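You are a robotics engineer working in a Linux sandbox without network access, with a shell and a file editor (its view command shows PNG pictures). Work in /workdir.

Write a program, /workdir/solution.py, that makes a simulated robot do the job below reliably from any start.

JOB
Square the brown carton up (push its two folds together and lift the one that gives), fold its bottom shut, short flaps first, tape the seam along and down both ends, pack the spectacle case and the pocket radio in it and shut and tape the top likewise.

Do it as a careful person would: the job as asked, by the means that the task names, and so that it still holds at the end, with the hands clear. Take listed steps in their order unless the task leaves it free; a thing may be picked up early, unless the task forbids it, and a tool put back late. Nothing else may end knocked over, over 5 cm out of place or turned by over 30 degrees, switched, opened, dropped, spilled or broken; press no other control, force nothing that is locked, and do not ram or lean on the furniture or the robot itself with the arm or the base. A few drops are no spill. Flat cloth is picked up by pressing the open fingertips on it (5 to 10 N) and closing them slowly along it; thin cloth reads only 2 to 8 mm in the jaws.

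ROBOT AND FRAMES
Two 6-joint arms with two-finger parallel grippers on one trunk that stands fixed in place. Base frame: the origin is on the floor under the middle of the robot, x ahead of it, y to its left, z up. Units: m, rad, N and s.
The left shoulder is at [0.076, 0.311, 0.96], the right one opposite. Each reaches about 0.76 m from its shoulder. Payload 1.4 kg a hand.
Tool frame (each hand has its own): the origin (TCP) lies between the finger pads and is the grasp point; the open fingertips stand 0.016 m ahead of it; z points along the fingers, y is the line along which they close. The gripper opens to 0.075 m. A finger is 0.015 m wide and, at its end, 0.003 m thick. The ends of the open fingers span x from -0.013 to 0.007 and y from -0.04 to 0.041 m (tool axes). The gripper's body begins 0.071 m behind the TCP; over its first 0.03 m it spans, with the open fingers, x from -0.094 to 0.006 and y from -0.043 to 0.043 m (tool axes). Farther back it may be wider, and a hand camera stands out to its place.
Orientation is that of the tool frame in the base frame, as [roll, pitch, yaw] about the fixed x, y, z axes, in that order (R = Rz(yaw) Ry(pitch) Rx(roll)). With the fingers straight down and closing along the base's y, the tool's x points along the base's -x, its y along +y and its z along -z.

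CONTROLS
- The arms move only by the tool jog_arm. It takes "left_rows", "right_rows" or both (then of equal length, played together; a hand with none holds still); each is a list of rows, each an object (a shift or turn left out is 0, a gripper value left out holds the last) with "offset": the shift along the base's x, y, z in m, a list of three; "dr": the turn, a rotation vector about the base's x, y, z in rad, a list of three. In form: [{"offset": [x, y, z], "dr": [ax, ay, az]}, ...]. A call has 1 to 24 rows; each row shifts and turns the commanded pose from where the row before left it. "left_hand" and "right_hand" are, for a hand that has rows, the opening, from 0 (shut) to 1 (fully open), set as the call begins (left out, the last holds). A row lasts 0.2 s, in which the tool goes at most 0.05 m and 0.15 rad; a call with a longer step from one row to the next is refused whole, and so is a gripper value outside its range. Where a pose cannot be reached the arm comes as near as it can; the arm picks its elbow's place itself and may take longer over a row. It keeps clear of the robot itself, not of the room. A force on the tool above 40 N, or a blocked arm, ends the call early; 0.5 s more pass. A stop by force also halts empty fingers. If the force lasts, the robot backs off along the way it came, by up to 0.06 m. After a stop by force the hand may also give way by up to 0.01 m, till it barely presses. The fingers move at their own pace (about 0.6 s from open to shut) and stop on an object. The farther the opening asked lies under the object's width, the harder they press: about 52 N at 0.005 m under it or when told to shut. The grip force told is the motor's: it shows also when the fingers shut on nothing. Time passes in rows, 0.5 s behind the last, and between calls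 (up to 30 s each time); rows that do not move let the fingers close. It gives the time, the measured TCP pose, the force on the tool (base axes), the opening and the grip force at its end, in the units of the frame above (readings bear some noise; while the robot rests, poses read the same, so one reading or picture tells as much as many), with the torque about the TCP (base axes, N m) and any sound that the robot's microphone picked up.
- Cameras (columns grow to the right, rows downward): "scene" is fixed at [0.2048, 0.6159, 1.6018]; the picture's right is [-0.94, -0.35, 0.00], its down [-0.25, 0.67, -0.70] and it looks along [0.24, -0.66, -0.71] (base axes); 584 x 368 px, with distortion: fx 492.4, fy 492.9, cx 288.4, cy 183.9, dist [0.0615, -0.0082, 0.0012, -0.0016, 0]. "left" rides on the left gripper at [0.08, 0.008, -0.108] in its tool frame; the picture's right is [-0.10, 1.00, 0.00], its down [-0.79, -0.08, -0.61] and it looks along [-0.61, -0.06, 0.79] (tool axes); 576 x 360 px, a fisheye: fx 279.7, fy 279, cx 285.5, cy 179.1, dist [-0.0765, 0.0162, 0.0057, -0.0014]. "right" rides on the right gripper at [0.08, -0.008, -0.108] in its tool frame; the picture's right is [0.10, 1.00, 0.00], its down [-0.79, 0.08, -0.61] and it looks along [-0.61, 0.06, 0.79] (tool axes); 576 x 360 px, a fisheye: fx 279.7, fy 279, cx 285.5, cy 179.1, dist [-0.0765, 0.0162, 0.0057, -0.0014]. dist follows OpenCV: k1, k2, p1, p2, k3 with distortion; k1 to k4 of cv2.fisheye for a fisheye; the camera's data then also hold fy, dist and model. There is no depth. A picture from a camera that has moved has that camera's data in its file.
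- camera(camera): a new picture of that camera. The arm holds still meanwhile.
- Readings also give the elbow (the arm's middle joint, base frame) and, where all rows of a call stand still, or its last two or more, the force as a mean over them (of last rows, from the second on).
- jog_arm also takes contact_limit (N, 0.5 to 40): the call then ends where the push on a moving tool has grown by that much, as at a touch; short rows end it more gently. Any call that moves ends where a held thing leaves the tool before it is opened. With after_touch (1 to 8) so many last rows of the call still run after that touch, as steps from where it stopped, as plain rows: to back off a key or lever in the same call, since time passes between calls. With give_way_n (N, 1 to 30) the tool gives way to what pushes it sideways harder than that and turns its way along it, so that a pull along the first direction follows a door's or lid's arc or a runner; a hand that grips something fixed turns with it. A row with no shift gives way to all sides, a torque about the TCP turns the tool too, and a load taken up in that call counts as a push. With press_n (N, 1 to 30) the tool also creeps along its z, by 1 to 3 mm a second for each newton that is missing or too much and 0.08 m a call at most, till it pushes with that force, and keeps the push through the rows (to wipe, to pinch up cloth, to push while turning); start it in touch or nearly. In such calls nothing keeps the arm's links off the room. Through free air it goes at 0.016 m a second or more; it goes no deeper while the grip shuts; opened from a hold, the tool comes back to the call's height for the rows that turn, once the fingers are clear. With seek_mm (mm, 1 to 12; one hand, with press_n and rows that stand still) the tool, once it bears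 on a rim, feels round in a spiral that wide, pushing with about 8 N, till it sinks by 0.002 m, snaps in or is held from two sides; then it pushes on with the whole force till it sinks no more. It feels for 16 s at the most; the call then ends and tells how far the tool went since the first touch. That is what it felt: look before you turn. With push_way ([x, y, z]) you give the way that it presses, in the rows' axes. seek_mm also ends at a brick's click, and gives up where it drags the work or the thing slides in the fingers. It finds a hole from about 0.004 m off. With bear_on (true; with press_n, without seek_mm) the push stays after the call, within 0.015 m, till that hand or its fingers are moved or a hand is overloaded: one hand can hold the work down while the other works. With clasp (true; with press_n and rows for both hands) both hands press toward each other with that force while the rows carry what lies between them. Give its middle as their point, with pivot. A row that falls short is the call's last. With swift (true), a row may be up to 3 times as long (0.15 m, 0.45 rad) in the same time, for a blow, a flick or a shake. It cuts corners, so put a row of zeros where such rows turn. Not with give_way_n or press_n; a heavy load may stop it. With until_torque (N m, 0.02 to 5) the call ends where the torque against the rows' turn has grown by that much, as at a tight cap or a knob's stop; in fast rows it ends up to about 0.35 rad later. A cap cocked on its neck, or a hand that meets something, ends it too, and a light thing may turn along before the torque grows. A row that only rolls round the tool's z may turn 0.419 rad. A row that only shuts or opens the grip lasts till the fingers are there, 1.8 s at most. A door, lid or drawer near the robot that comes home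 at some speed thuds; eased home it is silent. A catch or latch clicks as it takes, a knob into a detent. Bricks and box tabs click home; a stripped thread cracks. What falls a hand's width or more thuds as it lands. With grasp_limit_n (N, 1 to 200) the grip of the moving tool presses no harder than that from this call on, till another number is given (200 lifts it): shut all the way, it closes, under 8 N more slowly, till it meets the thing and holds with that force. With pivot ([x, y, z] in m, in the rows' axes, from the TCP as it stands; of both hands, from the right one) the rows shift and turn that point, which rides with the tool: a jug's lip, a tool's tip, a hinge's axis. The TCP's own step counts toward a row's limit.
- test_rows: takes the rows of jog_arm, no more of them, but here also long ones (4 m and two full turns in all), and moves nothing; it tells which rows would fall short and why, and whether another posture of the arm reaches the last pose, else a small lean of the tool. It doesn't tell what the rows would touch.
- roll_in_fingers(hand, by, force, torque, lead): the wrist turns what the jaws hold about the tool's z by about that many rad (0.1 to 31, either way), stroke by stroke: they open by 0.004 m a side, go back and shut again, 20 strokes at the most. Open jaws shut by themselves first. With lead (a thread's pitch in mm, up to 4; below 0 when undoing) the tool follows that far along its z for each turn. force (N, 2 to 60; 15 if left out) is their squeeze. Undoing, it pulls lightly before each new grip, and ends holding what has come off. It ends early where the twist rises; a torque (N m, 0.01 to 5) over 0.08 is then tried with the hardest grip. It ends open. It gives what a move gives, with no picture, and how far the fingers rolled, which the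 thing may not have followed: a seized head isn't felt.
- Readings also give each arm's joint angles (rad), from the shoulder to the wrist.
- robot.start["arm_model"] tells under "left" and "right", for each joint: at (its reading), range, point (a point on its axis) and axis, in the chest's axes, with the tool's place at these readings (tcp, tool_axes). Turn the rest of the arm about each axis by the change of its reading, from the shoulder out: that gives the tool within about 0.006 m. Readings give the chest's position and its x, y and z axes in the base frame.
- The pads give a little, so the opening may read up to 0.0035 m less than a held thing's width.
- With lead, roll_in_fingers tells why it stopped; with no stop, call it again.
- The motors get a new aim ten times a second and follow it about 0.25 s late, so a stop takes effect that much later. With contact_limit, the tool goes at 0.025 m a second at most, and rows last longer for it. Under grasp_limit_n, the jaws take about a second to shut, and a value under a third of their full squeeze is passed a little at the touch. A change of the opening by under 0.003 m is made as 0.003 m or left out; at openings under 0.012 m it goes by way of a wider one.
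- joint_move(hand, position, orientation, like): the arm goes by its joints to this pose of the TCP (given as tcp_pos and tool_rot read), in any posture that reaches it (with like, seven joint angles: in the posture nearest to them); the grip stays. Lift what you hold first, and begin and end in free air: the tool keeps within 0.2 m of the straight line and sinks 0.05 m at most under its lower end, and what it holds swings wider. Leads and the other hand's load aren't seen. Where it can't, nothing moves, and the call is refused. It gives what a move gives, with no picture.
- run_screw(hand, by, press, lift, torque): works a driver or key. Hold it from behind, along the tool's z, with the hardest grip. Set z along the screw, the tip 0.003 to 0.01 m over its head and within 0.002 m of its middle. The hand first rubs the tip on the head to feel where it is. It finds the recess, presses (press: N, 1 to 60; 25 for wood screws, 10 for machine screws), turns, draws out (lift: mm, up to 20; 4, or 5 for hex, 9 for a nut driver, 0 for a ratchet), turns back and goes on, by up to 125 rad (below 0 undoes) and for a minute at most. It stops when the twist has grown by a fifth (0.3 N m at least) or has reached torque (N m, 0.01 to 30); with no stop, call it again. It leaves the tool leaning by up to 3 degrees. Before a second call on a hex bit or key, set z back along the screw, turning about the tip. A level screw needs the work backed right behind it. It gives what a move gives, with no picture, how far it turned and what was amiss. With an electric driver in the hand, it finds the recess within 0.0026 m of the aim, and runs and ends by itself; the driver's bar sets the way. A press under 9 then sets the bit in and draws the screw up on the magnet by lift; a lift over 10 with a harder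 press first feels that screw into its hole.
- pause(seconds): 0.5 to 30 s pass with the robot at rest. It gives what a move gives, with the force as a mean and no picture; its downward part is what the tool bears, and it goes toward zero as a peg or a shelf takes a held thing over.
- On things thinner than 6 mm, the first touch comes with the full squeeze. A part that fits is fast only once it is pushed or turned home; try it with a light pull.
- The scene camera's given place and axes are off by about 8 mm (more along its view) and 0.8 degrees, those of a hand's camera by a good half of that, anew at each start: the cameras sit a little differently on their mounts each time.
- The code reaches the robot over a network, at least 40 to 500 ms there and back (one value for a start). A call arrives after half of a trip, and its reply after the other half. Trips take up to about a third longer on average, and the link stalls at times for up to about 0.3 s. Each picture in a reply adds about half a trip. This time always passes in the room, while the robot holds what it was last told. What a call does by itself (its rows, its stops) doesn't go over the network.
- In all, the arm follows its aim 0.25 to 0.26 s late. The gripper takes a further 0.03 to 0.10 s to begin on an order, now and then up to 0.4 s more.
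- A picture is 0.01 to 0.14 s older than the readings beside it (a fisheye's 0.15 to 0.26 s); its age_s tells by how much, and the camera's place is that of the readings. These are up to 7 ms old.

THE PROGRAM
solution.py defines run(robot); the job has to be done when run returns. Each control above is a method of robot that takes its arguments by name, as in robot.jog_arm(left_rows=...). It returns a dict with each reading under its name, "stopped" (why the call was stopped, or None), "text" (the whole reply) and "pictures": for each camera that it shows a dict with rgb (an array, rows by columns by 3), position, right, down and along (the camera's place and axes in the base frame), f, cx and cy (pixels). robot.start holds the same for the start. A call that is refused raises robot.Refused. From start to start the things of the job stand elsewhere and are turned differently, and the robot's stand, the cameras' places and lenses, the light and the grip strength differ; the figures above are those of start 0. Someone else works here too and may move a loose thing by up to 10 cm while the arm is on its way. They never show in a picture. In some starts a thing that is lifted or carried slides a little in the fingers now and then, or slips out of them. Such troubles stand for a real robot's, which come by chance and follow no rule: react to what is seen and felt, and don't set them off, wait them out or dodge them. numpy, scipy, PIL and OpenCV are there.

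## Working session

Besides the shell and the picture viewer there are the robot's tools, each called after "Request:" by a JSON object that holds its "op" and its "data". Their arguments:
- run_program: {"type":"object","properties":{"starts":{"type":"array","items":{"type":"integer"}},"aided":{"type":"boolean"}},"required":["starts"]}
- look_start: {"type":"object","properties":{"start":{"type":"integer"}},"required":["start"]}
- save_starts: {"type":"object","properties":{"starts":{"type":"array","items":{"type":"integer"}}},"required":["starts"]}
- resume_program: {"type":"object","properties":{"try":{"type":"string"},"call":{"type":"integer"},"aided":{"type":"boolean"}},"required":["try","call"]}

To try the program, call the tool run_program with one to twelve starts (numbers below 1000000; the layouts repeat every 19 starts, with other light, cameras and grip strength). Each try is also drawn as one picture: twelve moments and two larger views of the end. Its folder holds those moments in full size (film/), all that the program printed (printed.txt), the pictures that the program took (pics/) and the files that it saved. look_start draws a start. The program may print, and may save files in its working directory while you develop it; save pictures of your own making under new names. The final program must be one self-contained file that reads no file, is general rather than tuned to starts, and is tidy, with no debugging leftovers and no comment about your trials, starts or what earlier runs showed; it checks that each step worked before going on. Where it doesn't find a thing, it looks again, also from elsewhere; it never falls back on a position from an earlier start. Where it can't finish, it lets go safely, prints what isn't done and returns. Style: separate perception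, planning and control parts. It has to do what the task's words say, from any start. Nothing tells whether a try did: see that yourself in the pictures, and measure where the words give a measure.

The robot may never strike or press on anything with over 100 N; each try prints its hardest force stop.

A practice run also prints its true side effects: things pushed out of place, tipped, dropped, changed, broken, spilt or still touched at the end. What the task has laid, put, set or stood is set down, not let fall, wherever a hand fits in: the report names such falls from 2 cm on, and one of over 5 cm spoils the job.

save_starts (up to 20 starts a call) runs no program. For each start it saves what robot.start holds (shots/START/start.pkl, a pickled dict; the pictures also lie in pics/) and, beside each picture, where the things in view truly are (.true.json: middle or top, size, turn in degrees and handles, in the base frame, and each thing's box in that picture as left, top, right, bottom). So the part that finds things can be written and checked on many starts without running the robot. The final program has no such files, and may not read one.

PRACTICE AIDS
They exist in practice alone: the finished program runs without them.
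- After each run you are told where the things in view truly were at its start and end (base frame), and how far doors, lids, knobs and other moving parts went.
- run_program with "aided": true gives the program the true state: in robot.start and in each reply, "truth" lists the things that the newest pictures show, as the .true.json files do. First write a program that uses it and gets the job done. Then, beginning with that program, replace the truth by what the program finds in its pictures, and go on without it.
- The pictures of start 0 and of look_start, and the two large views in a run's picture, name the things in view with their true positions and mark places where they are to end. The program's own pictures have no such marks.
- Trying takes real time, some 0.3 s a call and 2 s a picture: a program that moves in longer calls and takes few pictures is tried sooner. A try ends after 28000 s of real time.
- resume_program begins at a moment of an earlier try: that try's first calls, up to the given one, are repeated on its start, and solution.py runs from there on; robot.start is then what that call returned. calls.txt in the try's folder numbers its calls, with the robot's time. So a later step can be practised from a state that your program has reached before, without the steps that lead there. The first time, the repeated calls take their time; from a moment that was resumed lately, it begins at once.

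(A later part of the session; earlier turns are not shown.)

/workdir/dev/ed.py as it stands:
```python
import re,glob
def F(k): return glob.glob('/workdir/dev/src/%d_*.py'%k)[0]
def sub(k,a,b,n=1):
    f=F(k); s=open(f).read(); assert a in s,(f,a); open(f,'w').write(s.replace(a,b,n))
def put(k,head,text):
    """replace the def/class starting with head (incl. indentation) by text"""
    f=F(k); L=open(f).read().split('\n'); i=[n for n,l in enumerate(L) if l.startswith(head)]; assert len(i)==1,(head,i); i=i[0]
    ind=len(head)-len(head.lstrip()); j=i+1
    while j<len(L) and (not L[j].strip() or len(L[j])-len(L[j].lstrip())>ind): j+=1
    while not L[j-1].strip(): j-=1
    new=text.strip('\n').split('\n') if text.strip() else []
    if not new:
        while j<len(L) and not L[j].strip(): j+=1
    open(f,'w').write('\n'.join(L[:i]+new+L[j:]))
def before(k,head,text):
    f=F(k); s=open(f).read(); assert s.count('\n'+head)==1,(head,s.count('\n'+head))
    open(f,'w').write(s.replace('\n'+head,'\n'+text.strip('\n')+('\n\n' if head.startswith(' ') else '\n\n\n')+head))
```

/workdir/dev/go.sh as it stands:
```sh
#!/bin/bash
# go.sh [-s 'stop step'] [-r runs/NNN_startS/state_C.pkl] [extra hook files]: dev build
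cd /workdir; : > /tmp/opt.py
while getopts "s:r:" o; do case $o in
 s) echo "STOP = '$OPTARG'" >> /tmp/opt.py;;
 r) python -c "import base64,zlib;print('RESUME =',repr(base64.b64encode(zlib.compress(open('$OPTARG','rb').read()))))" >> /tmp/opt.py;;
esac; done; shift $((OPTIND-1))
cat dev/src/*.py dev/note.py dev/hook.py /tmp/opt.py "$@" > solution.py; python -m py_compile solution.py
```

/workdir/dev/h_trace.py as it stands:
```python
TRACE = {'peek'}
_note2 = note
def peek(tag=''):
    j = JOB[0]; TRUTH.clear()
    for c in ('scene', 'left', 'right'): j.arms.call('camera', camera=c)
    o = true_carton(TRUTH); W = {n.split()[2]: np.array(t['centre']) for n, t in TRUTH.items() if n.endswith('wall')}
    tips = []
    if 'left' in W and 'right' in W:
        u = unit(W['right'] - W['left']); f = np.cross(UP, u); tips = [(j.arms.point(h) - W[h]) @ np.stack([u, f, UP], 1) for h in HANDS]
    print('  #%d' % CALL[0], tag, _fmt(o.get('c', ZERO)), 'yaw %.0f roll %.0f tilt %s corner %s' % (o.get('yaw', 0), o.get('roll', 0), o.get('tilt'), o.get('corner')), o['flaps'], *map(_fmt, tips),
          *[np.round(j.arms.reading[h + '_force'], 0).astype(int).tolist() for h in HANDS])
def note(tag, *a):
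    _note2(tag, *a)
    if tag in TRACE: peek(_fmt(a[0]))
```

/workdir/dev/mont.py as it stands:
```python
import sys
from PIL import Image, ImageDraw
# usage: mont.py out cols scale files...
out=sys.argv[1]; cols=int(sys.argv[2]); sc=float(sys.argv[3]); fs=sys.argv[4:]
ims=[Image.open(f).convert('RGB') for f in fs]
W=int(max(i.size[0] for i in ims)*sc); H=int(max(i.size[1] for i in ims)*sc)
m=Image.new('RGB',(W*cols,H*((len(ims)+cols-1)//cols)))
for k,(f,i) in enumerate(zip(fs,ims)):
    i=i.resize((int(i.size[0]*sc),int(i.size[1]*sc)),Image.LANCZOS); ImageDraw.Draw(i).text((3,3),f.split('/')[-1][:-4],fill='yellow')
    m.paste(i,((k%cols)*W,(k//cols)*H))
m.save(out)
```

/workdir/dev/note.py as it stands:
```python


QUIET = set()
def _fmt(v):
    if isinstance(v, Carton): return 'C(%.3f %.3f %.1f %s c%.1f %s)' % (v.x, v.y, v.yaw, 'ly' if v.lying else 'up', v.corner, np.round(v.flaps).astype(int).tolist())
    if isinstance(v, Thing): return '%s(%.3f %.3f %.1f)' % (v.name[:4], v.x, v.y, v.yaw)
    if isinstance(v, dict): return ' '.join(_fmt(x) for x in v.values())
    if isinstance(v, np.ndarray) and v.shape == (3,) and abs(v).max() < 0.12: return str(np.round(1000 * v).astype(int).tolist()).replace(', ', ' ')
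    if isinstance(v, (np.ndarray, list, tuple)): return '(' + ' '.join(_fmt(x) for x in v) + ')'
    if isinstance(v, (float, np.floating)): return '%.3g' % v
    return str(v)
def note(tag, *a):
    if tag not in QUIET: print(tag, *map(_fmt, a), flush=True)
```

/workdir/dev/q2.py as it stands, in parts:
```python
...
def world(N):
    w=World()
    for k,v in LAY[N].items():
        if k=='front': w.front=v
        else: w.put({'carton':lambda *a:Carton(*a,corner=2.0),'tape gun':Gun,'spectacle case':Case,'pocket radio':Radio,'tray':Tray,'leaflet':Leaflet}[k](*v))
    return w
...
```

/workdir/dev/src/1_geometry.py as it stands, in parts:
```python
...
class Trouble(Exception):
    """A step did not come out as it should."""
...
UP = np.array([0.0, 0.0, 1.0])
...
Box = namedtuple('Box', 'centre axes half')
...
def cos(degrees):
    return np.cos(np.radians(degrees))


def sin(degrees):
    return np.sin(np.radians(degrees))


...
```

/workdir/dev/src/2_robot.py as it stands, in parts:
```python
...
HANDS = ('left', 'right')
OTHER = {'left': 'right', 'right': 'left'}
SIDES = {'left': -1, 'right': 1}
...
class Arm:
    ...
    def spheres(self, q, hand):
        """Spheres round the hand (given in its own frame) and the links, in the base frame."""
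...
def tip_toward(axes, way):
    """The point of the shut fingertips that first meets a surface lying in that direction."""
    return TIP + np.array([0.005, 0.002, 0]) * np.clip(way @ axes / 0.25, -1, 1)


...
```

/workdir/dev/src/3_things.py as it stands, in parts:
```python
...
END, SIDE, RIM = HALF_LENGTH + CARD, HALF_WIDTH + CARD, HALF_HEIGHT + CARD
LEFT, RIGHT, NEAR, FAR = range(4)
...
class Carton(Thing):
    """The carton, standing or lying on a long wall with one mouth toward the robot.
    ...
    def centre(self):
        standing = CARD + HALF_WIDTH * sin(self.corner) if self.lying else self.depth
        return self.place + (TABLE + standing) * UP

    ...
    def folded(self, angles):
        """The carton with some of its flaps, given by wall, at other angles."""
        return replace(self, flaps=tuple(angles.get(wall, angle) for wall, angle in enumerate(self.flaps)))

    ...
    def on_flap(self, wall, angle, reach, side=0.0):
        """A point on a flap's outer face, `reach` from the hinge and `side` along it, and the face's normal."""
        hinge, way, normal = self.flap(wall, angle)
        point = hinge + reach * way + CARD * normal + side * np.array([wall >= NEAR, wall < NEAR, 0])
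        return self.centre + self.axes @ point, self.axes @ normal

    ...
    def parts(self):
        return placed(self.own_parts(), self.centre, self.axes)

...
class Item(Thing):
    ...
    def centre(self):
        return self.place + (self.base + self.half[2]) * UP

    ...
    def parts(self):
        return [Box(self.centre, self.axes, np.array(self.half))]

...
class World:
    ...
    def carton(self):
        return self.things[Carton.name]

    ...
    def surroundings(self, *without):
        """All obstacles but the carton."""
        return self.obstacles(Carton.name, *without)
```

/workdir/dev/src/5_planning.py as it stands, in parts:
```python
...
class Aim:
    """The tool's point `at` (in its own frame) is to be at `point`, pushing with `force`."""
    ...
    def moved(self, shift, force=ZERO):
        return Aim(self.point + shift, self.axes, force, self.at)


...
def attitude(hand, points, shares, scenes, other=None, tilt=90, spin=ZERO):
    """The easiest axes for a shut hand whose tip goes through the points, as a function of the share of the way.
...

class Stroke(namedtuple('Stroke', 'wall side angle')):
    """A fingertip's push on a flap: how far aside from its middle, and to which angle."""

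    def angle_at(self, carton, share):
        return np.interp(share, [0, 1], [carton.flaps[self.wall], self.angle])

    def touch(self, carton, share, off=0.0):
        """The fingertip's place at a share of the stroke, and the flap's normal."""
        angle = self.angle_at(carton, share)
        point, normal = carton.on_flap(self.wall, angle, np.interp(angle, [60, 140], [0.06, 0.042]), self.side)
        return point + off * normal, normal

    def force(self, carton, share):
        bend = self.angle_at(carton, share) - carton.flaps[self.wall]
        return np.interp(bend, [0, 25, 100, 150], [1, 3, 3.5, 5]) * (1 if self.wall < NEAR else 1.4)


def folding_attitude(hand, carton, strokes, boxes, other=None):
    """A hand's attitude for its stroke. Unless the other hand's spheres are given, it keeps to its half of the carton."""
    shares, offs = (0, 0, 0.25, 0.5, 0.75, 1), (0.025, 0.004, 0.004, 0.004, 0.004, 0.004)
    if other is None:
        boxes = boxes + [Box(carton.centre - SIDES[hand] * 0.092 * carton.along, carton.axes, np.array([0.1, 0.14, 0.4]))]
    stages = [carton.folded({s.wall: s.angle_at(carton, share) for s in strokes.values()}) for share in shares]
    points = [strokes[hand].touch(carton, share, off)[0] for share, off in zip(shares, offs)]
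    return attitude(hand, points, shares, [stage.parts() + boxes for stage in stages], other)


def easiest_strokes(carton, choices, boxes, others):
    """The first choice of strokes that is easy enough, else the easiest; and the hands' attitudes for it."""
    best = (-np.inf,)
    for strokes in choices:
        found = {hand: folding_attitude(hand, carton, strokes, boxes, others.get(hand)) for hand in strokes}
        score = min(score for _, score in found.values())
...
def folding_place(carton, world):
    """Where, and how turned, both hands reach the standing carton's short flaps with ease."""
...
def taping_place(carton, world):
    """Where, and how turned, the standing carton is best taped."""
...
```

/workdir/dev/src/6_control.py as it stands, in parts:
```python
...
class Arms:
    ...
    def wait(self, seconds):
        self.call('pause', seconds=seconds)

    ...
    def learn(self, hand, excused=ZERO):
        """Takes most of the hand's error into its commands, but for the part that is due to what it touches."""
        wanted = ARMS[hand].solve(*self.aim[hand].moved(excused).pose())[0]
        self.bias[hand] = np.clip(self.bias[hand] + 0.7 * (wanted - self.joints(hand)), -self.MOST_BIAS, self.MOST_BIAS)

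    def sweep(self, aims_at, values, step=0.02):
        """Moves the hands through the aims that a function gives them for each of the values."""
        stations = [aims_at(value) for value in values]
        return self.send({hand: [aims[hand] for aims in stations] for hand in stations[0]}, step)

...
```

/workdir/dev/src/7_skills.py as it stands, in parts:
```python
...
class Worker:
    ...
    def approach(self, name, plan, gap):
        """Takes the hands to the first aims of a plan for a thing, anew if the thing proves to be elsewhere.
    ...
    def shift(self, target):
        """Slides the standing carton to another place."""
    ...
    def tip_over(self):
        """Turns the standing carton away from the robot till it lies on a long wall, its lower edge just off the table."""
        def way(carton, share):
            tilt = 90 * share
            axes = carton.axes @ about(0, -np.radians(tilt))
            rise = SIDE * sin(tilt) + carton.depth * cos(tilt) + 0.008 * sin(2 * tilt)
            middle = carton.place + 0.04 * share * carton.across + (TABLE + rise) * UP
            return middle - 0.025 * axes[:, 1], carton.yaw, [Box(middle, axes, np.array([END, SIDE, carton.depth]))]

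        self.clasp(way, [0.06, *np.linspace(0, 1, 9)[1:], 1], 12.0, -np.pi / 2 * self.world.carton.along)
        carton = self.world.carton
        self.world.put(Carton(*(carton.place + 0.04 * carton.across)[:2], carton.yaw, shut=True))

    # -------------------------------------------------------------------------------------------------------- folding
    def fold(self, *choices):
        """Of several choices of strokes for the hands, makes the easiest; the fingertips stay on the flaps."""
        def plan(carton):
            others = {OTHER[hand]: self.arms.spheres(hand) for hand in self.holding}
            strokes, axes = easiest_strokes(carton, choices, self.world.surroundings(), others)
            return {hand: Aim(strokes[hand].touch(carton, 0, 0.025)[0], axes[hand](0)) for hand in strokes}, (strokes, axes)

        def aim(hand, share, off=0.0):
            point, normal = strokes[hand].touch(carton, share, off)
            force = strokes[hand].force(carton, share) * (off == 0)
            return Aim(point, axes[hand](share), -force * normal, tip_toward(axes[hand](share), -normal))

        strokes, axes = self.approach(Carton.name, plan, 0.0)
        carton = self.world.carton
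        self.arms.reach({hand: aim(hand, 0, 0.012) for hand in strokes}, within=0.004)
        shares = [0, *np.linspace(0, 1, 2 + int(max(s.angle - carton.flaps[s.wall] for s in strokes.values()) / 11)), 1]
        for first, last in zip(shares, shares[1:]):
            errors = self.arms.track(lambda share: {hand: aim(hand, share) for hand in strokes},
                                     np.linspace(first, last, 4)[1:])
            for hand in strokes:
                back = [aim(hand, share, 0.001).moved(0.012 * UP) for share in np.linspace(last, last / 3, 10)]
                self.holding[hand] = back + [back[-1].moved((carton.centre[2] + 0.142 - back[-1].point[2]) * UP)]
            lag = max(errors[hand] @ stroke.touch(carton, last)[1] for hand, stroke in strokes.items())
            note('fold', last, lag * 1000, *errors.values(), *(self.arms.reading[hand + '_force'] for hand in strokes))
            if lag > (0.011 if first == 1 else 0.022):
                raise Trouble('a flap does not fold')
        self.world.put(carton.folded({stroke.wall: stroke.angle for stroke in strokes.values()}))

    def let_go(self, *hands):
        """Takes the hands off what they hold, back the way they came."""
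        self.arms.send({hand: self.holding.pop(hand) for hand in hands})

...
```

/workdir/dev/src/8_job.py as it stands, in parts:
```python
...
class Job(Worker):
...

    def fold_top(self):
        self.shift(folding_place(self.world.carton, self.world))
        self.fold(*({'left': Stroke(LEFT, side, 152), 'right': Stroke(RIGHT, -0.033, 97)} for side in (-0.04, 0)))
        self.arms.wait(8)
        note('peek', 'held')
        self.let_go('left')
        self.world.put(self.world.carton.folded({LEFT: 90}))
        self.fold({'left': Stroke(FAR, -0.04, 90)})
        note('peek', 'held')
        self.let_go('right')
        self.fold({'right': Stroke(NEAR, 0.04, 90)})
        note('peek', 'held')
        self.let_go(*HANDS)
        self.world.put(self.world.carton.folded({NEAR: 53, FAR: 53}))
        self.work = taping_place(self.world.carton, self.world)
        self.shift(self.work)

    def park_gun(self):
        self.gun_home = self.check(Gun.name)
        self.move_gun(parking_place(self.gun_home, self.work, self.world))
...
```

```bash
cd /workdir; cat runs/064_start0/detail.txt
```

```text
STEP turning the carton over
#275 t=380 turning the carton over
attitude left 1.32 [0 0 0]
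attitude right 0.43 (-25.8 8.95 -11.6)
clasp 0 0.112 [1 2 2] [-2 1 2]
tq 0 [0.75, 0.45, -3.83, -0.32, 0.3, 0.14] [0.15, -0.11, -0.34, -0.13, 0.08, 0.03] [2.05, 0.55, 0.82, 0.51, 0.26, 0.4] [0.36, 0.1, 0.23, 0.13, 0.08, 0.03]
clasp 0 0.112 [1 -1 3] [1 0 1]
tq 0 [0.82, 0.75, -3.14, -0.46, 0.34, 0.14] [0.15, -0.11, -0.34, -0.13, 0.09, 0.03] [2.11, 0.46, 1.33, 0.56, 0.3, 0.44] [0.36, 0.1, 0.23, 0.13, 0.08, 0.03]
clasp 0.25 0.112 [-4 -7 1] [2 0 -2]
tq 0.25 [0.83, 0.01, -2.09, -0.52, 0.4, 0.16] [0.05, -0.11, -0.35, -0.14, 0.05, 0.03] [2.36, 0.27, 0.54, 0.84, 0.41, 0.33] [0.4, 0.09, 0.23, 0.13, 0.1, 0.03]
clasp 0.5 0.111 [3 1 -4] [-2 0 -1]
tq 0.5 [-0.07, -0.49, -1.9, -0.53, 0.02, 0.14] [-0.08, -0.11, -0.34, -0.13, 0.01, 0.02] [2.65, -0.44, 1.29, 0.57, 0.49, 0.29] [0.42, 0.08, 0.22, 0.13, 0.11, 0.03]
clasp 0.75 0.111 [-2 2 -4] [-4 2 1]
tq 0.75 [-0.69, -0.29, -2.33, -0.52, -0.14, 0.08] [-0.19, -0.1, -0.3, -0.12, -0.03, 0.02] [2.58, -0.01, 0.35, 0.45, 0.53, 0.23] [0.43, 0.06, 0.17, 0.1, 0.13, 0.03]
clasp 1 0.11 [0 -1 3] [0 0 0]
tq 1.0 [-1.1, 0.51, -2.12, -0.34, -0.3, 0.09] [-0.28, -0.08, -0.23, -0.09, -0.07, 0.02] [2.72, -0.29, 0.07, 0.32, 0.55, 0.31] [0.41, 0.04, 0.11, 0.07, 0.15, 0.03]
clasp 1 0.11 [0 0 1] [0 0 0]
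tq 1 [-1.17, 0.45, -2.16, -0.34, -0.3, 0.1] [-0.28, -0.08, -0.23, -0.09, -0.07, 0.02] [2.87, -0.39, 0.09, 0.33, 0.51, 0.32] [0.41, 0.04, 0.11, 0.07, 0.15, 0.03]
attitude left 1.31 (-18.3 87.4 0.632)
attitude right 0.988 (-5.67 64.1 -6.64)
clasp 0 0.11 [1 -2 8] [-5 3 4]
tq 0 [-3.26, 0.27, -4.6, -1.15, -0.86, -0.37] [-0.24, -0.08, -0.28, -0.11, -0.08, -0.03] [5.34, 0.98, 1.92, 0.59, 1.24, 0.55] [0.37, 0.04, 0.17, 0.06, 0.14, 0.03]
clasp 0 0.11 [4 -4 8] [4 -3 0]
tq 0 [-3.54, 0.57, -4.47, -1.01, -0.82, -0.36] [-0.24, -0.08, -0.28, -0.11, -0.08, -0.03] [5.44, 1.16, 2.07, 0.61, 1.62, 0.59] [0.38, 0.04, 0.16, 0.05, 0.15, 0.03]
clasp 0.06 0.11 [2 -1 -3] [1 -1 -5]
tq 0.06 [-2.77, -0.15, -4.26, -1.07, -1.07, -0.42] [-0.24, -0.08, -0.28, -0.12, -0.08, -0.03] [5.23, 0.25, 1.32, 0.87, 1.78, 0.54] [0.38, 0.04, 0.16, 0.06, 0.15, 0.03]
clasp 0.125 0.11 [-5 5 -14] [-4 4 -2]
tq 0.125 [-2.92, -1.05, -3.87, -1.55, -1.01, -0.41] [-0.24, -0.07, -0.27, -0.13, -0.08, -0.03] [4.99, 0.02, 1.27, 0.7, 1.58, 0.47] [0.38, 0.03, 0.15, 0.06, 0.14, 0.03]
clasp 0.25 0.11 [-5 1 -5] [-1 1 1]
tq 0.25 [-2.71, -0.73, -4.08, -1.56, -0.88, -0.37] [-0.24, -0.05, -0.24, -0.13, -0.07, -0.03] [5.16, 0.02, 0.85, 0.88, 1.49, 0.48] [0.39, 0.02, 0.14, 0.07, 0.15, 0.03]
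clasp 0.375 0.11 [0 -1 6] [1 -1 1]
tq 0.375 [-3.01, 0.34, -3.6, -1.49, -0.68, -0.4] [-0.26, -0.04, -0.21, -0.12, -0.06, -0.03] [5.01, 1.04, 0.23, 0.97, 1.65, 0.46] [0.4, 0.02, 0.13, 0.07, 0.15, 0.03]
clasp 0.5 0.11 [0 0 0] [0 1 1]
tq 0.5 [-3.0, 0.24, -3.36, -1.46, -0.69, -0.44] [-0.26, -0.04, -0.2, -0.12, -0.06, -0.03] [5.02, 0.77, 0.63, 0.92, 1.57, 0.47] [0.41, 0.02, 0.12, 0.07, 0.14, 0.03]
clasp 0.625 0.11 [0 0 1] [1 0 2]
tq 0.625 [-3.02, 0.64, -3.88, -1.2, -0.68, -0.44] [-0.27, -0.04, -0.18, -0.11, -0.05, -0.03] [5.41, 1.07, 0.21, 1.02, 1.49, 0.48] [0.42, 0.02, 0.11, 0.08, 0.14, 0.03]
clasp 0.75 0.11 [2 0 4] [6 2 7]
tq 0.75 [-3.36, 0.94, -3.18, -1.11, -0.65, -0.36] [-0.28, -0.04, -0.16, -0.1, -0.05, -0.03] [5.36, 1.55, 1.12, 1.1, 1.34, 0.45] [0.43, 0.02, 0.1, 0.07, 0.14, 0.03]
clasp 0.875 0.11 [-5 0 -6] [-4 0 -7]
tq 0.875 [-3.04, 0.02, -3.35, -1.11, -0.76, -0.38] [-0.29, -0.06, -0.15, -0.09, -0.06, -0.03] [5.5, 0.37, 0.16, 1.02, 1.41, 0.37] [0.43, 0.04, 0.1, 0.07, 0.14, 0.03]
clasp 1 0.11 [5 1 5] [-4 0 6]
tq 1.0 [-3.81, 0.47, -2.07, -0.92, -0.74, -0.49] [-0.31, -0.06, -0.12, -0.07, -0.06, -0.03] [5.56, 2.34, -0.17, 0.76, 1.45, 0.4] [0.44, 0.04, 0.1, 0.07, 0.14, 0.03]
clasp 1 0.11 [3 2 0] [-3 1 6]
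tq 1 [-4.18, 0.11, -1.92, -0.91, -0.7, -0.5] [-0.31, -0.06, -0.13, -0.07, -0.06, -0.03] [5.52, 2.83, -0.01, 0.63, 1.43, 0.38] [0.44, 0.04, 0.1, 0.07, 0.14, 0.03]
STEP standing it on its bottom
#353 t=441 standing it on its bottom
```

```bash
cd /workdir/dev
cat > /tmp/e.py <<'EOF'
from ed import *
sub(7,"            rise = SIDE * sin(tilt) + carton.depth * cos(tilt) + 0.008 * sin(2 * tilt)\n",
"            rise = max(SIDE * sin(t) + carton.depth * cos(t) for t in (tilt, tilt * share ** 0.6)) + 0.008 * sin(2 * tilt)\n")
sub(7,'''        """Turns the standing carton away from the robot till it lies on a long wall, its lower edge just off the table."""''',
'''        """Turns the standing carton away from the robot till it lies on a long wall.

        The hands turn with it, and keep its lower edge just off the table even if it trails them.
        """''')
EOF
PYTHONPATH=. python /tmp/e.py; cd ..; dev/go.sh -s 'folding the top' -r runs/064_start0/state_353.pkl dev/h_trace.py
```

```text
(no output)
```

Request:
{"op": "resume_program", "data": {"try": "064_start0", "call": 353, "aided": true}}

```text
start 0: the program ran to its end; ended at 556 s after 79 calls; force stops 0; side effects: none; picture: runs/065_start0/film.png
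truly, at the start (base frame, m): brown carton middle [0.52, -0.091, 0.737], turned -121.0 degrees; spectacle case middle [0.456, 0.22, 0.757], turned 0.0 degrees; brown carton inside top [0.486, -0.071, 0.813], turned -121.0 degrees; pocket radio middle [0.538, 0.217, 0.77], turned 86.0 degrees; brown carton right wall middle [0.425, -0.25, 0.739], turned to 2.0 degrees (shut 90.0, open 0.0); brown carton right bottom flap middle [0.357, -0.209, 0.739], turned to -0.0 degrees (shut 90.0, open 0.0); red tape gun middle [0.497, -0.593, 0.764], turned -3.0 degrees; brown carton back wall middle [0.443, -0.22, 0.746], turned to 178.0 degrees (shut 90.0, open 0.0); brown carton back bottom flap middle [0.371, -0.177, 0.746], turned to 0.0 degrees (shut 90.0, open 0.0); brown carton back top flap middle [0.515, -0.263, 0.746], turned to 0.0 degrees (shut 90.0, open 0.0); lost property tray middle [0.496, 0.218, 0.742], turned -2.0 degrees
truly, at the end (base frame, m): brown carton middle [0.472, -0.042, 0.782], turned -54.0 degrees; spectacle case middle [0.45, -0.099, 0.76], turned 37.0 degrees; brown carton inside top [0.41, -0.087, 0.743], turned -54.0 degrees; pocket radio middle [0.419, -0.153, 0.773], turned 127.0 degrees; brown carton back top flap middle [0.351, -0.136, 0.866], turned to 1.2 degrees (shut 90.0, open 0.0); brown carton left top flap middle [0.346, 0.001, 0.862], turned to 0.9 degrees (shut 90.0, open 0.0); brown carton front top flap middle [0.473, -0.042, 0.866], turned to -0.4 degrees (shut 90.0, open 0.0); brown carton right top flap middle [0.478, -0.18, 0.862], turned to -0.9 degrees (shut 90.0, open 0.0); brown carton back wall middle [0.351, -0.136, 0.782], turned to 91.8 degrees (shut 90.0, open 0.0); brown carton left wall middle [0.346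, 0.001, 0.782], turned to 88.2 degrees (shut 90.0, open 0.0); brown carton back bottom flap middle [0.382, -0.114, 0.737], turned to 90.1 degrees (shut 90.0, open 0.0); brown carton right wall middle [0.477, -0.18, 0.782], turned to 88.2 degrees (shut 90.0, open 0.0); brown carton front bottom flap middle [0.441, -0.065, 0.737], turned to 90.1 degrees (shut 90.0, open 0.0); brown carton right bottom flap middle [0.454, -0.149, 0.741], turned to 89.8 degrees (shut 90.0, open 0.0); lost property tray middle [0.496, 0.218, 0.742], turned -2.0 degrees; red tape gun middle [0.486, -0.56, 0.764], turned 33.0 degrees
truly, parts that move: brown carton right wall turns from 90 (shut) to 0 (open) degrees: 2 at the start, 2 to 88.2 on the way, 88.2 at the end; brown carton right bottom flap turns from 90 (shut) to 0 (open) degrees: -0 at the start, -0 to 90.9 on the way, 89.8 at the end; brown carton back wall turns from 90 (shut) to 0 (open) degrees: 178 at the start, 91.8 to 178 on the way, 91.8 at the end; brown carton back bottom flap turns from 90 (shut) to 0 (open) degrees: 0 at the start, 0 to 90.2 on the way, 90.1 at the end; brown carton back top flap turns from 90 (shut) to 0 (open) degrees: 0 at the start, 0 to 5 on the way, 1.2 at the end; brown carton left bottom flap turns from 90 (shut) to 0 (open) degrees: 89.9 at the start, 89.8 to 89.9 on the way, 89.8 at the end; brown carton front bottom flap turns from 90 (shut) to 0 (open) degrees: 90.3 at the start, 90.1 to 90.3 on the way, 90.1 at the end; brown carton left wall turns from 90 (shut) to 0 (open) degrees: 88.2 at the start, 88.2 to 88.2 on the way, 88.2 at the end
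#353 standing it on its bottom
packing place 0.922 (0.399 -0.0891 -55.4)
upending 0.968 (36.6 -1.7 12.5)
  #360 look ok 0.95/4.3 C(0.461 -0.118 -77.0 ly c90.0 [1, 0, 0, 0]) ERR -9 -3 z0.813 y-0.7 t180 c=88 b:90/91/90/90 t:1/0/0/1
  #377 look ok 0.92/4.4 C(0.401 -0.086 -54.6 up c90.0 [0, 0, 1, -1]) ERR -11 4 z0.782 y-0.5 t90 c=88 b:90/90/90/90 t:1/0/-0/1
#377 packing the spectacle case
  #383 look ok 0.90/5.1 spec(0.452 0.223 88.7) ERR -4 3 z0.757 y-1.3 t0 
gap 0.0519
  #394 look ok 0.87/4.5 C(0.404 -0.087 -54.5 up c90.1 [2, 0, 2, -1]) ERR -8 2 z0.782 y-0.4 t90 c=88 b:90/90/90/90 t:1/0/-0/1
#403 packing the pocket radio
  #409 look ok 0.76/5.0 pock(0.537 0.221 85.8) ERR -1 4 z0.770 y-0.2 t0 
gap 0.0297
  #420 look ok 0.85/4.5 C(0.404 -0.087 -54.6 up c90.1 [24, -1, 2, 0]) ERR -7 3 z0.782 y-0.5 t90 c=88 b:-/90/90/90 t:1/0/-0/1
#432 folding the top shut
end #432 t=556 cpu=3
```

View /workdir/runs/065_start0/film.png

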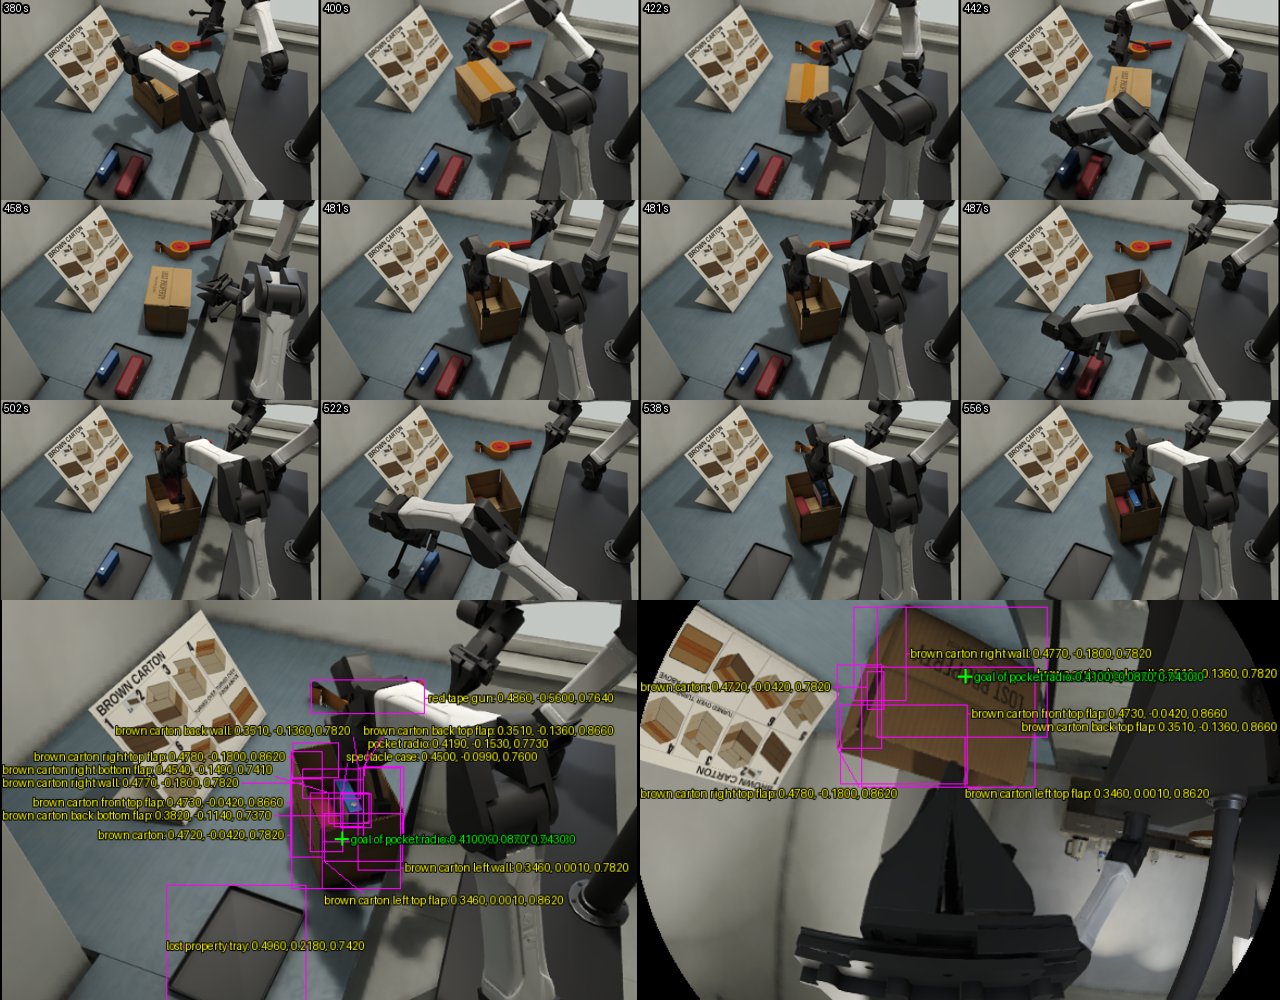

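```bash
cd /workdir; dev/go.sh -r runs/065_start0/state_432.pkl dev/h_trace.py
```

```text
(no output)
```

Request:
{"op": "resume_program", "data": {"try": "065_start0", "call": 432, "aided": true}}

```text
start 0: the program ran to its end; ended at 637 s after 54 calls; force stops 0; side effects: carton right top is still touched; carton front top is still touched; picture: runs/066_start0/film.png
truly, at the start (base frame, m): brown carton middle [0.52, -0.091, 0.737], turned -121.0 degrees; spectacle case middle [0.456, 0.22, 0.757], turned 0.0 degrees; brown carton inside top [0.486, -0.071, 0.813], turned -121.0 degrees; pocket radio middle [0.538, 0.217, 0.77], turned 86.0 degrees; brown carton right wall middle [0.425, -0.25, 0.739], turned to 2.0 degrees (shut 90.0, open 0.0); brown carton right bottom flap middle [0.357, -0.209, 0.739], turned to -0.0 degrees (shut 90.0, open 0.0); red tape gun middle [0.497, -0.593, 0.764], turned -3.0 degrees; brown carton back wall middle [0.443, -0.22, 0.746], turned to 178.0 degrees (shut 90.0, open 0.0); brown carton back bottom flap middle [0.371, -0.177, 0.746], turned to 0.0 degrees (shut 90.0, open 0.0); brown carton back top flap middle [0.515, -0.263, 0.746], turned to 0.0 degrees (shut 90.0, open 0.0); lost property tray middle [0.496, 0.218, 0.742], turned -2.0 degrees
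truly, at the end (base frame, m): brown carton middle [0.488, -0.101, 0.782], turned -75.0 degrees; spectacle case middle [0.447, -0.146, 0.76], turned 17.0 degrees; pocket radio middle [0.395, -0.171, 0.773], turned 113.0 degrees; brown carton right top flap middle [0.433, -0.195, 0.819], turned to 98.0 degrees (shut 90.0, open 0.0); brown carton front top flap middle [0.478, -0.104, 0.865], turned to 15.2 degrees (shut 90.0, open 0.0); brown carton right wall middle [0.443, -0.231, 0.782], turned to 88.2 degrees (shut 90.0, open 0.0); brown carton back top flap middle [0.341, -0.146, 0.866], turned to 1.2 degrees (shut 90.0, open 0.0); brown carton right bottom flap middle [0.432, -0.195, 0.74], turned to 89.7 degrees (shut 90.0, open 0.0); brown carton back wall middle [0.341, -0.146, 0.782], turned to 91.8 degrees (shut 90.0, open 0.0); brown carton left top flap middle [0.396, -0.052, 0.827], turned to 85.4 degrees (shut 90.0, open 0.0); brown carton left wall middle [0.385, -0.016, 0.782], turned to 88.2 degrees (shut 90.0, open 0.0); lost property tray middle [0.496, 0.218, 0.742], turned -2.0 degrees; red tape gun middle [0.486, -0.56, 0.764], turned 33.0 degrees; carton leaflet middle [0.827, -0.213, 0.868], turned -90.0 degrees
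truly, parts that move: brown carton right wall turns from 90 (shut) to 0 (open) degrees: 2 at the start, 2 to 88.2 on the way, 88.2 at the end; brown carton right bottom flap turns from 90 (shut) to 0 (open) degrees: -0 at the start, -0 to 89.8 on the way, 89.7 at the end; brown carton back wall turns from 90 (shut) to 0 (open) degrees: 178 at the start, 91.8 to 178 on the way, 91.8 at the end; brown carton back bottom flap turns from 90 (shut) to 0 (open) degrees: 0 at the start, 0 to 90.2 on the way, 90 at the end; brown carton back top flap turns from 90 (shut) to 0 (open) degrees: 0 at the start, 0 to 1.3 on the way, 1.2 at the end; brown carton left wall turns from 90 (shut) to 0 (open) degrees: 88.2 at the start, 88.2 to 88.2 on the way, 88.2 at the end; brown carton left bottom flap turns from 90 (shut) to 0 (open) degrees: 89.9 at the start, 89.7 to 89.9 on the way, 89.7 at the end; brown carton right top flap turns from 90 (shut) to 0 (open) degrees: 0.2 at the start, 0.2 to 98 on the way, 98 at the end
#432 folding the top shut
folding place 0.998 (0.42 -0.13 -80.1)
  #439 look ok 0.86/4.1 C(0.405 -0.089 -53.9 up c90.2 [11, -2, 1, 0]) ERR -6 0 z0.782 y0.2 t90 c=88 b:90/90/90/90 t:1/0/-0/1
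strokes ((0 -0.04 152) (1 -0.033 97)) (0.753 1.2)
  #454 look ok 0.79/4.1 C(0.425 -0.130 -81.2 up c90.2 [0, -4, 0, 0]) ERR -5 -1 z0.782 y-0.2 t90 c=88 b:90/90/-/90 t:1/0/-0/1
peek held
  #475 held (0.424 -0.121 0.782) yaw -80 roll 0 tilt 90 corner 88.2 b:90/90/90/90 t:141/96/-0/1 [30 -41 8] [-47 -35 41] [-2, -3, 1] [-1, 0, 4]
strokes ((3 -0.04 90)) (0.799)
#486 FAIL Trouble('a flap does not fold') ['fold_top:1956', 'fold:1801']
end #486 t=637 cpu=5
```

```bash
cd /workdir; grep -v '^clasp' runs/066_start0/detail.txt; python dev/mont.py /tmp/m.png 3 0.9 $(ls runs/066_start0/pics/*.png | tail -3) $(ls runs/066_start0/film/* | tail -3)
```

```text
STEP folding the top shut
#432 t=556 folding the top shut
attitude left 1.32 (-0.0764 0.164 -0.026)
attitude right 1.32 (0.124 -0.108 0.11)
attitude left 0.753 (20 3.19 -19.1)
attitude right 1.2 (5.37 -0.97 9.95)
fold 0 -1.21 [2 -1 3] [-2 2 -1] (-1.4 0.6 0.1) (0 0 -0.6)
fold 0.0714 1.78 [1 2 1] [0 -1 -2] (-4.3 4.5 -0.4) (4 -3.2 0.6)
fold 0.143 4.27 [0 4 1] [1 -3 -1] (-0.6 4.7 1.3) (0.6 -2.9 -0.7)
fold 0.214 3.73 [2 1 0] [2 -4 0] (-5.1 6 2) (1.8 -5.5 0.6)
fold 0.286 4.29 [2 0 0] [2 -5 0] (-3.9 5.5 2.7) (1.6 -3.7 2.6)
fold 0.357 3.04 [3 0 0] [1 -4 0] (-0.9 3.4 3.5) (1 -4 2)
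fold 0.429 0.568 [1 0 -3] [0 -1 0] (-3.1 5.9 2.5) (1.4 -3.3 2.5)
fold 0.5 0.361 [1 1 0] [0 -1 0] (2.7 -1.5 3.3) (0.5 -4.2 1.7)
fold 0.571 -0.0761 [-1 3 -1] [-1 1 1] (1.3 1.7 4.1) (0.1 -3.6 2.5)
fold 0.643 -0.357 [-2 1 -1] [-1 1 0] (-0.3 1.4 2.6) (-1.3 -0.8 4.2)
fold 0.714 -0.238 [-2 -1 -2] [-1 2 1] (3.3 -2.3 2.6) (0 -3.2 4)
fold 0.786 1.23 [-1 -2 -1] [-1 3 2] (4.4 -3.5 2.4) (-0.1 -1.4 3.3)
fold 0.857 1.45 [-2 -2 -1] [-2 5 2] (-0.2 -0.8 1.1) (0.9 -0.4 4.8)
fold 0.929 1.6 [-5 2 -2] [-1 4 2] (-0.7 -1.4 2.7) (-1.9 1.1 4.4)
fold 1 0.627 [-5 3 1] [-2 4 0] (-0.9 -1.6 2.9) (-1.2 0.5 2.4)
fold 1 -0.54 [-5 4 0] [-1 0 -1] (-1.5 -1.9 1.1) (-0.9 2.1 3.4)
attitude left 0.799 (-5.06 11.8 1.76)
fold 0 -2.64 [-3 0 0] (2.8 -1.1 0.9)
fold 0.111 0.848 [1 1 1] (4.2 -0.8 0.5)
fold 0.222 -0.75 [-2 2 2] (3.8 1.1 3.1)
fold 0.333 3.09 [1 3 4] (-1.9 5 3.2)
fold 0.444 11.3 [7 3 9] (1.6 3.9 5.8)
fold 0.556 20 [14 3 14] (3 5.1 8.9)
fold 0.667 26.4 [23 2 17] (5.4 6 12.7)
```

View /tmp/m.png

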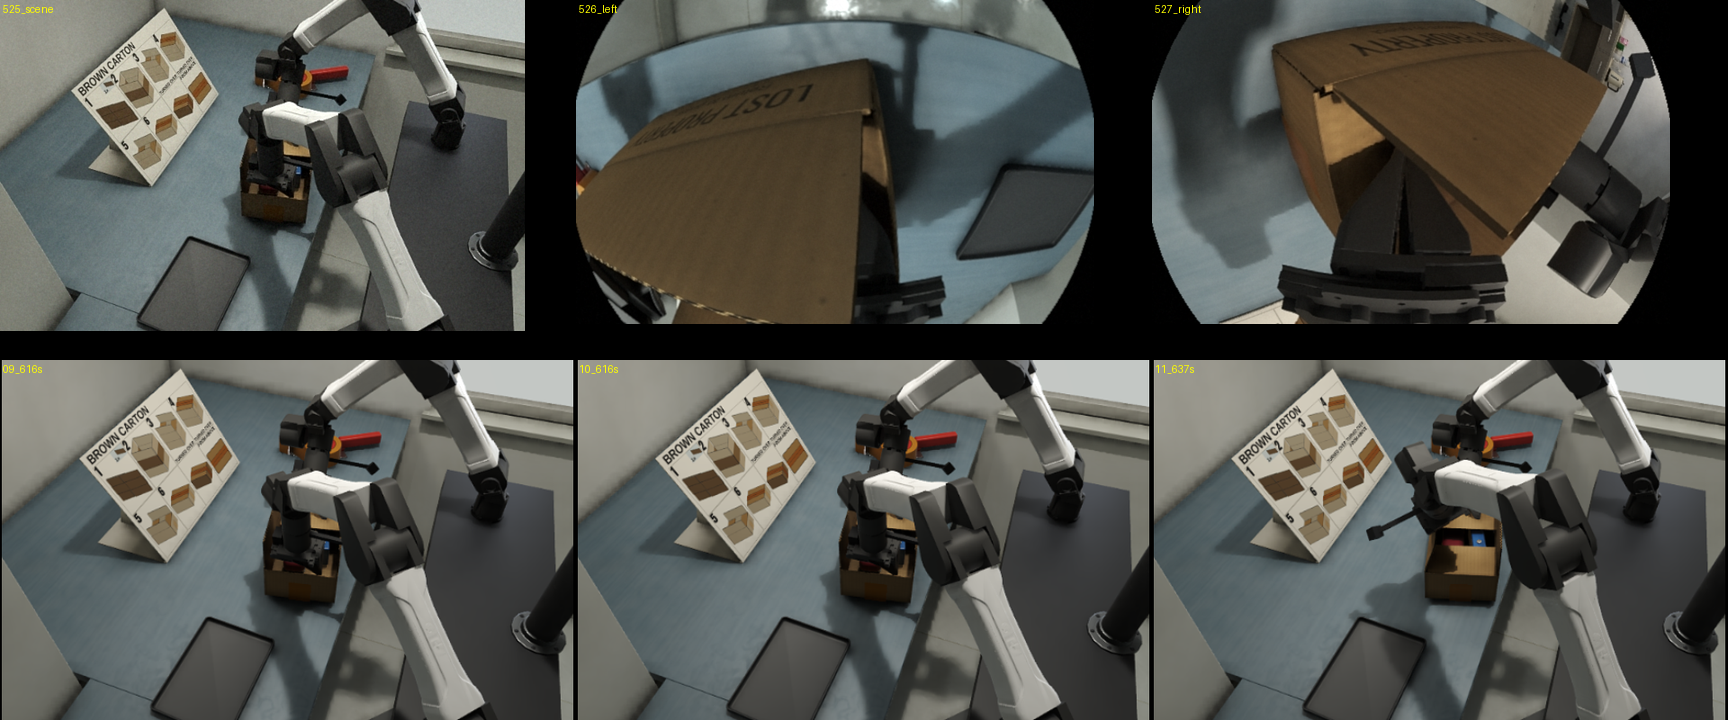

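```bash
cd /workdir/dev; cat > /tmp/e.py <<'EOF'
from ed import *
put(5,'class Stroke','''
class Stroke(namedtuple('Stroke', 'wall side angle hold', defaults=[0])):
    """A fingertip's push on a flap: how far aside from its middle, and to which angle.

    With `hold`, the flap comes to lie on something at about that angle, and the tip then bears on it that much harder.
    """

    def angle_at(self, carton, bend):
        return min(carton.flaps[self.wall] + bend, self.angle)

    def touch(self, carton, bend, off=0.0):
        """The fingertip's place when the flap is bent by so much, and the flap's normal."""
        angle = self.angle_at(carton, bend)
        reach = np.interp(angle, [0, 50, 140], [0.064, 0.058, 0.042])
        point, normal = carton.on_flap(self.wall, angle, reach, self.side)
        return point + off * normal, normal

    def holds(self, carton, bend):
        return self.hold > 0 and carton.flaps[self.wall] + bend > self.angle + 1

    def force(self, carton, bend):
        """The push on the flap; on an upright one it also bears down, which keeps the carton from sliding."""
        angle, normal = self.angle_at(carton, bend), self.touch(carton, bend)[1]
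        push = np.interp(angle - carton.flaps[self.wall], [0, 25, 100, 150], [1, 3, 3.5, 5]) * (1 if self.wall < NEAR else 1.4)
        return -push * (normal + 0.25 * max(cos(angle), 0) * UP) - self.hold * self.holds(carton, bend) * UP


def full_bend(carton, strokes):
    return max(stroke.angle - carton.flaps[stroke.wall] for stroke in strokes.values())
''')
put(5,'def folding_attitude','''
def folding_attitude(hand, carton, strokes, boxes, other=None):
    """A hand's attitude for its stroke. Unless the other hand's spheres are given, it keeps to its half of the carton.

    A hand that is to hold a short flap leaves room for the far flap to be folded.
    """
    stroke, shares, offs = strokes[hand], (0, 0, 0.25, 0.5, 0.75, 1), (0.025, 0.004, 0.004, 0.004, 0.004, 0.004)
    if other is None:
        boxes = boxes + [Box(carton.centre - SIDES[hand] * 0.092 * carton.along, carton.axes, np.array([0.1, 0.14, 0.4]))]
    bends = np.multiply(shares, full_bend(carton, {hand: stroke}))
    scenes = [boxes + carton.folded({s.wall: s.angle_at(carton, bend) for s in strokes.values()}).parts() for bend in bends]
    if stroke.hold and stroke.wall < NEAR:
        scenes[-1] += [carton.folded({FAR: angle}).parts()[3 * FAR + 1] for angle in (25, 45, 65, 85)]
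    return attitude(hand, [stroke.touch(carton, bend, off)[0] for bend, off in zip(bends, offs)], shares, scenes, other)
''')
put(7,'    def fold','''
    def fold(self, *choices):
        """Of several choices of strokes for the hands, makes the easiest; the fingertips stay on the flaps."""
        def plan(carton):
            others = {OTHER[hand]: self.arms.spheres(hand) for hand in self.holding}
            strokes, axes = easiest_strokes(carton, choices, self.world.surroundings(), others)
            return {hand: Aim(strokes[hand].touch(carton, 0, 0.025)[0], axes[hand](0)) for hand in strokes}, (strokes, axes)

        def aim(hand, bend, off=0.0):
            point, normal = strokes[hand].touch(carton, bend, off)
            turn = axes[hand](bend / full_bend(carton, {hand: strokes[hand]}))
            return Aim(point, turn, strokes[hand].force(carton, bend) * (off == 0), tip_toward(turn, -normal))

        strokes, axes = self.approach(Carton.name, plan, 0.0)
        carton = self.world.carton
        full = full_bend(carton, strokes)
        self.arms.reach({hand: aim(hand, 0, 0.012) for hand in strokes}, within=0.004)
        bends = [0, *np.linspace(0, full, 2 + int(full / 11)), full + 2]
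        for first, last in zip(bends, bends[1:]):
            errors = self.arms.sweep(lambda bend: {hand: aim(hand, bend) for hand in strokes}, np.linspace(first, last, 4)[1:])
            for hand, stroke in strokes.items():
                self.arms.learn(hand, errors[hand] * UP * stroke.holds(carton, last))
                reached = min(last, full_bend(carton, {hand: stroke}))
                back = [aim(hand, bend, 0.001).moved(0.012 * UP) for bend in np.linspace(reached, reached / 3, 10)]
                self.holding[hand] = back + [back[-1].moved((carton.centre[2] + 0.142 - back[-1].point[2]) * UP)]
            lag = max(errors[hand] @ stroke.touch(carton, last)[1] for hand, stroke in strokes.items())
            note('fold', last, lag * 1000, *errors.values(), *(self.arms.reading[hand + '_force'] for hand in strokes))
            if lag > 0.015:
                raise Trouble('a flap does not fold')
        self.world.put(carton.folded({stroke.wall: stroke.angle for stroke in strokes.values()}))
''')
put(8,'    def fold_top','''
    def fold_top(self):
        self.shift(folding_place(self.world.carton, self.world))
        self.fold(*({'left': Stroke(LEFT, side, 157), 'right': Stroke(RIGHT, -0.033, 106, 6)} for side in (-0.04, 0)))
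        self.arms.wait(8)
        note('peek', 'held')
        self.let_go('left')
        self.world.put(self.world.carton.folded({LEFT: 90}))
        self.fold(*({'left': Stroke(FAR, side, 90, 4)} for side in (0, -0.02, -0.04)))
        note('peek', 'held')
        self.let_go('right')
        self.world.put(self.world.carton.folded({RIGHT: 90}))
        self.fold(*({'right': Stroke(NEAR, side, 90)} for side in (0.02, 0.04, 0.06)))
        note('peek', 'held')
        self.let_go(*HANDS)
        self.world.put(self.world.carton.folded({NEAR: 50, FAR: 50}))
        self.work = taping_place(self.world.carton, self.world)
        self.shift(self.work)
''')
EOF
PYTHONPATH=. python /tmp/e.py; cd ..; dev/go.sh -r runs/065_start0/state_432.pkl dev/h_trace.py
```

```text
(no output)
```

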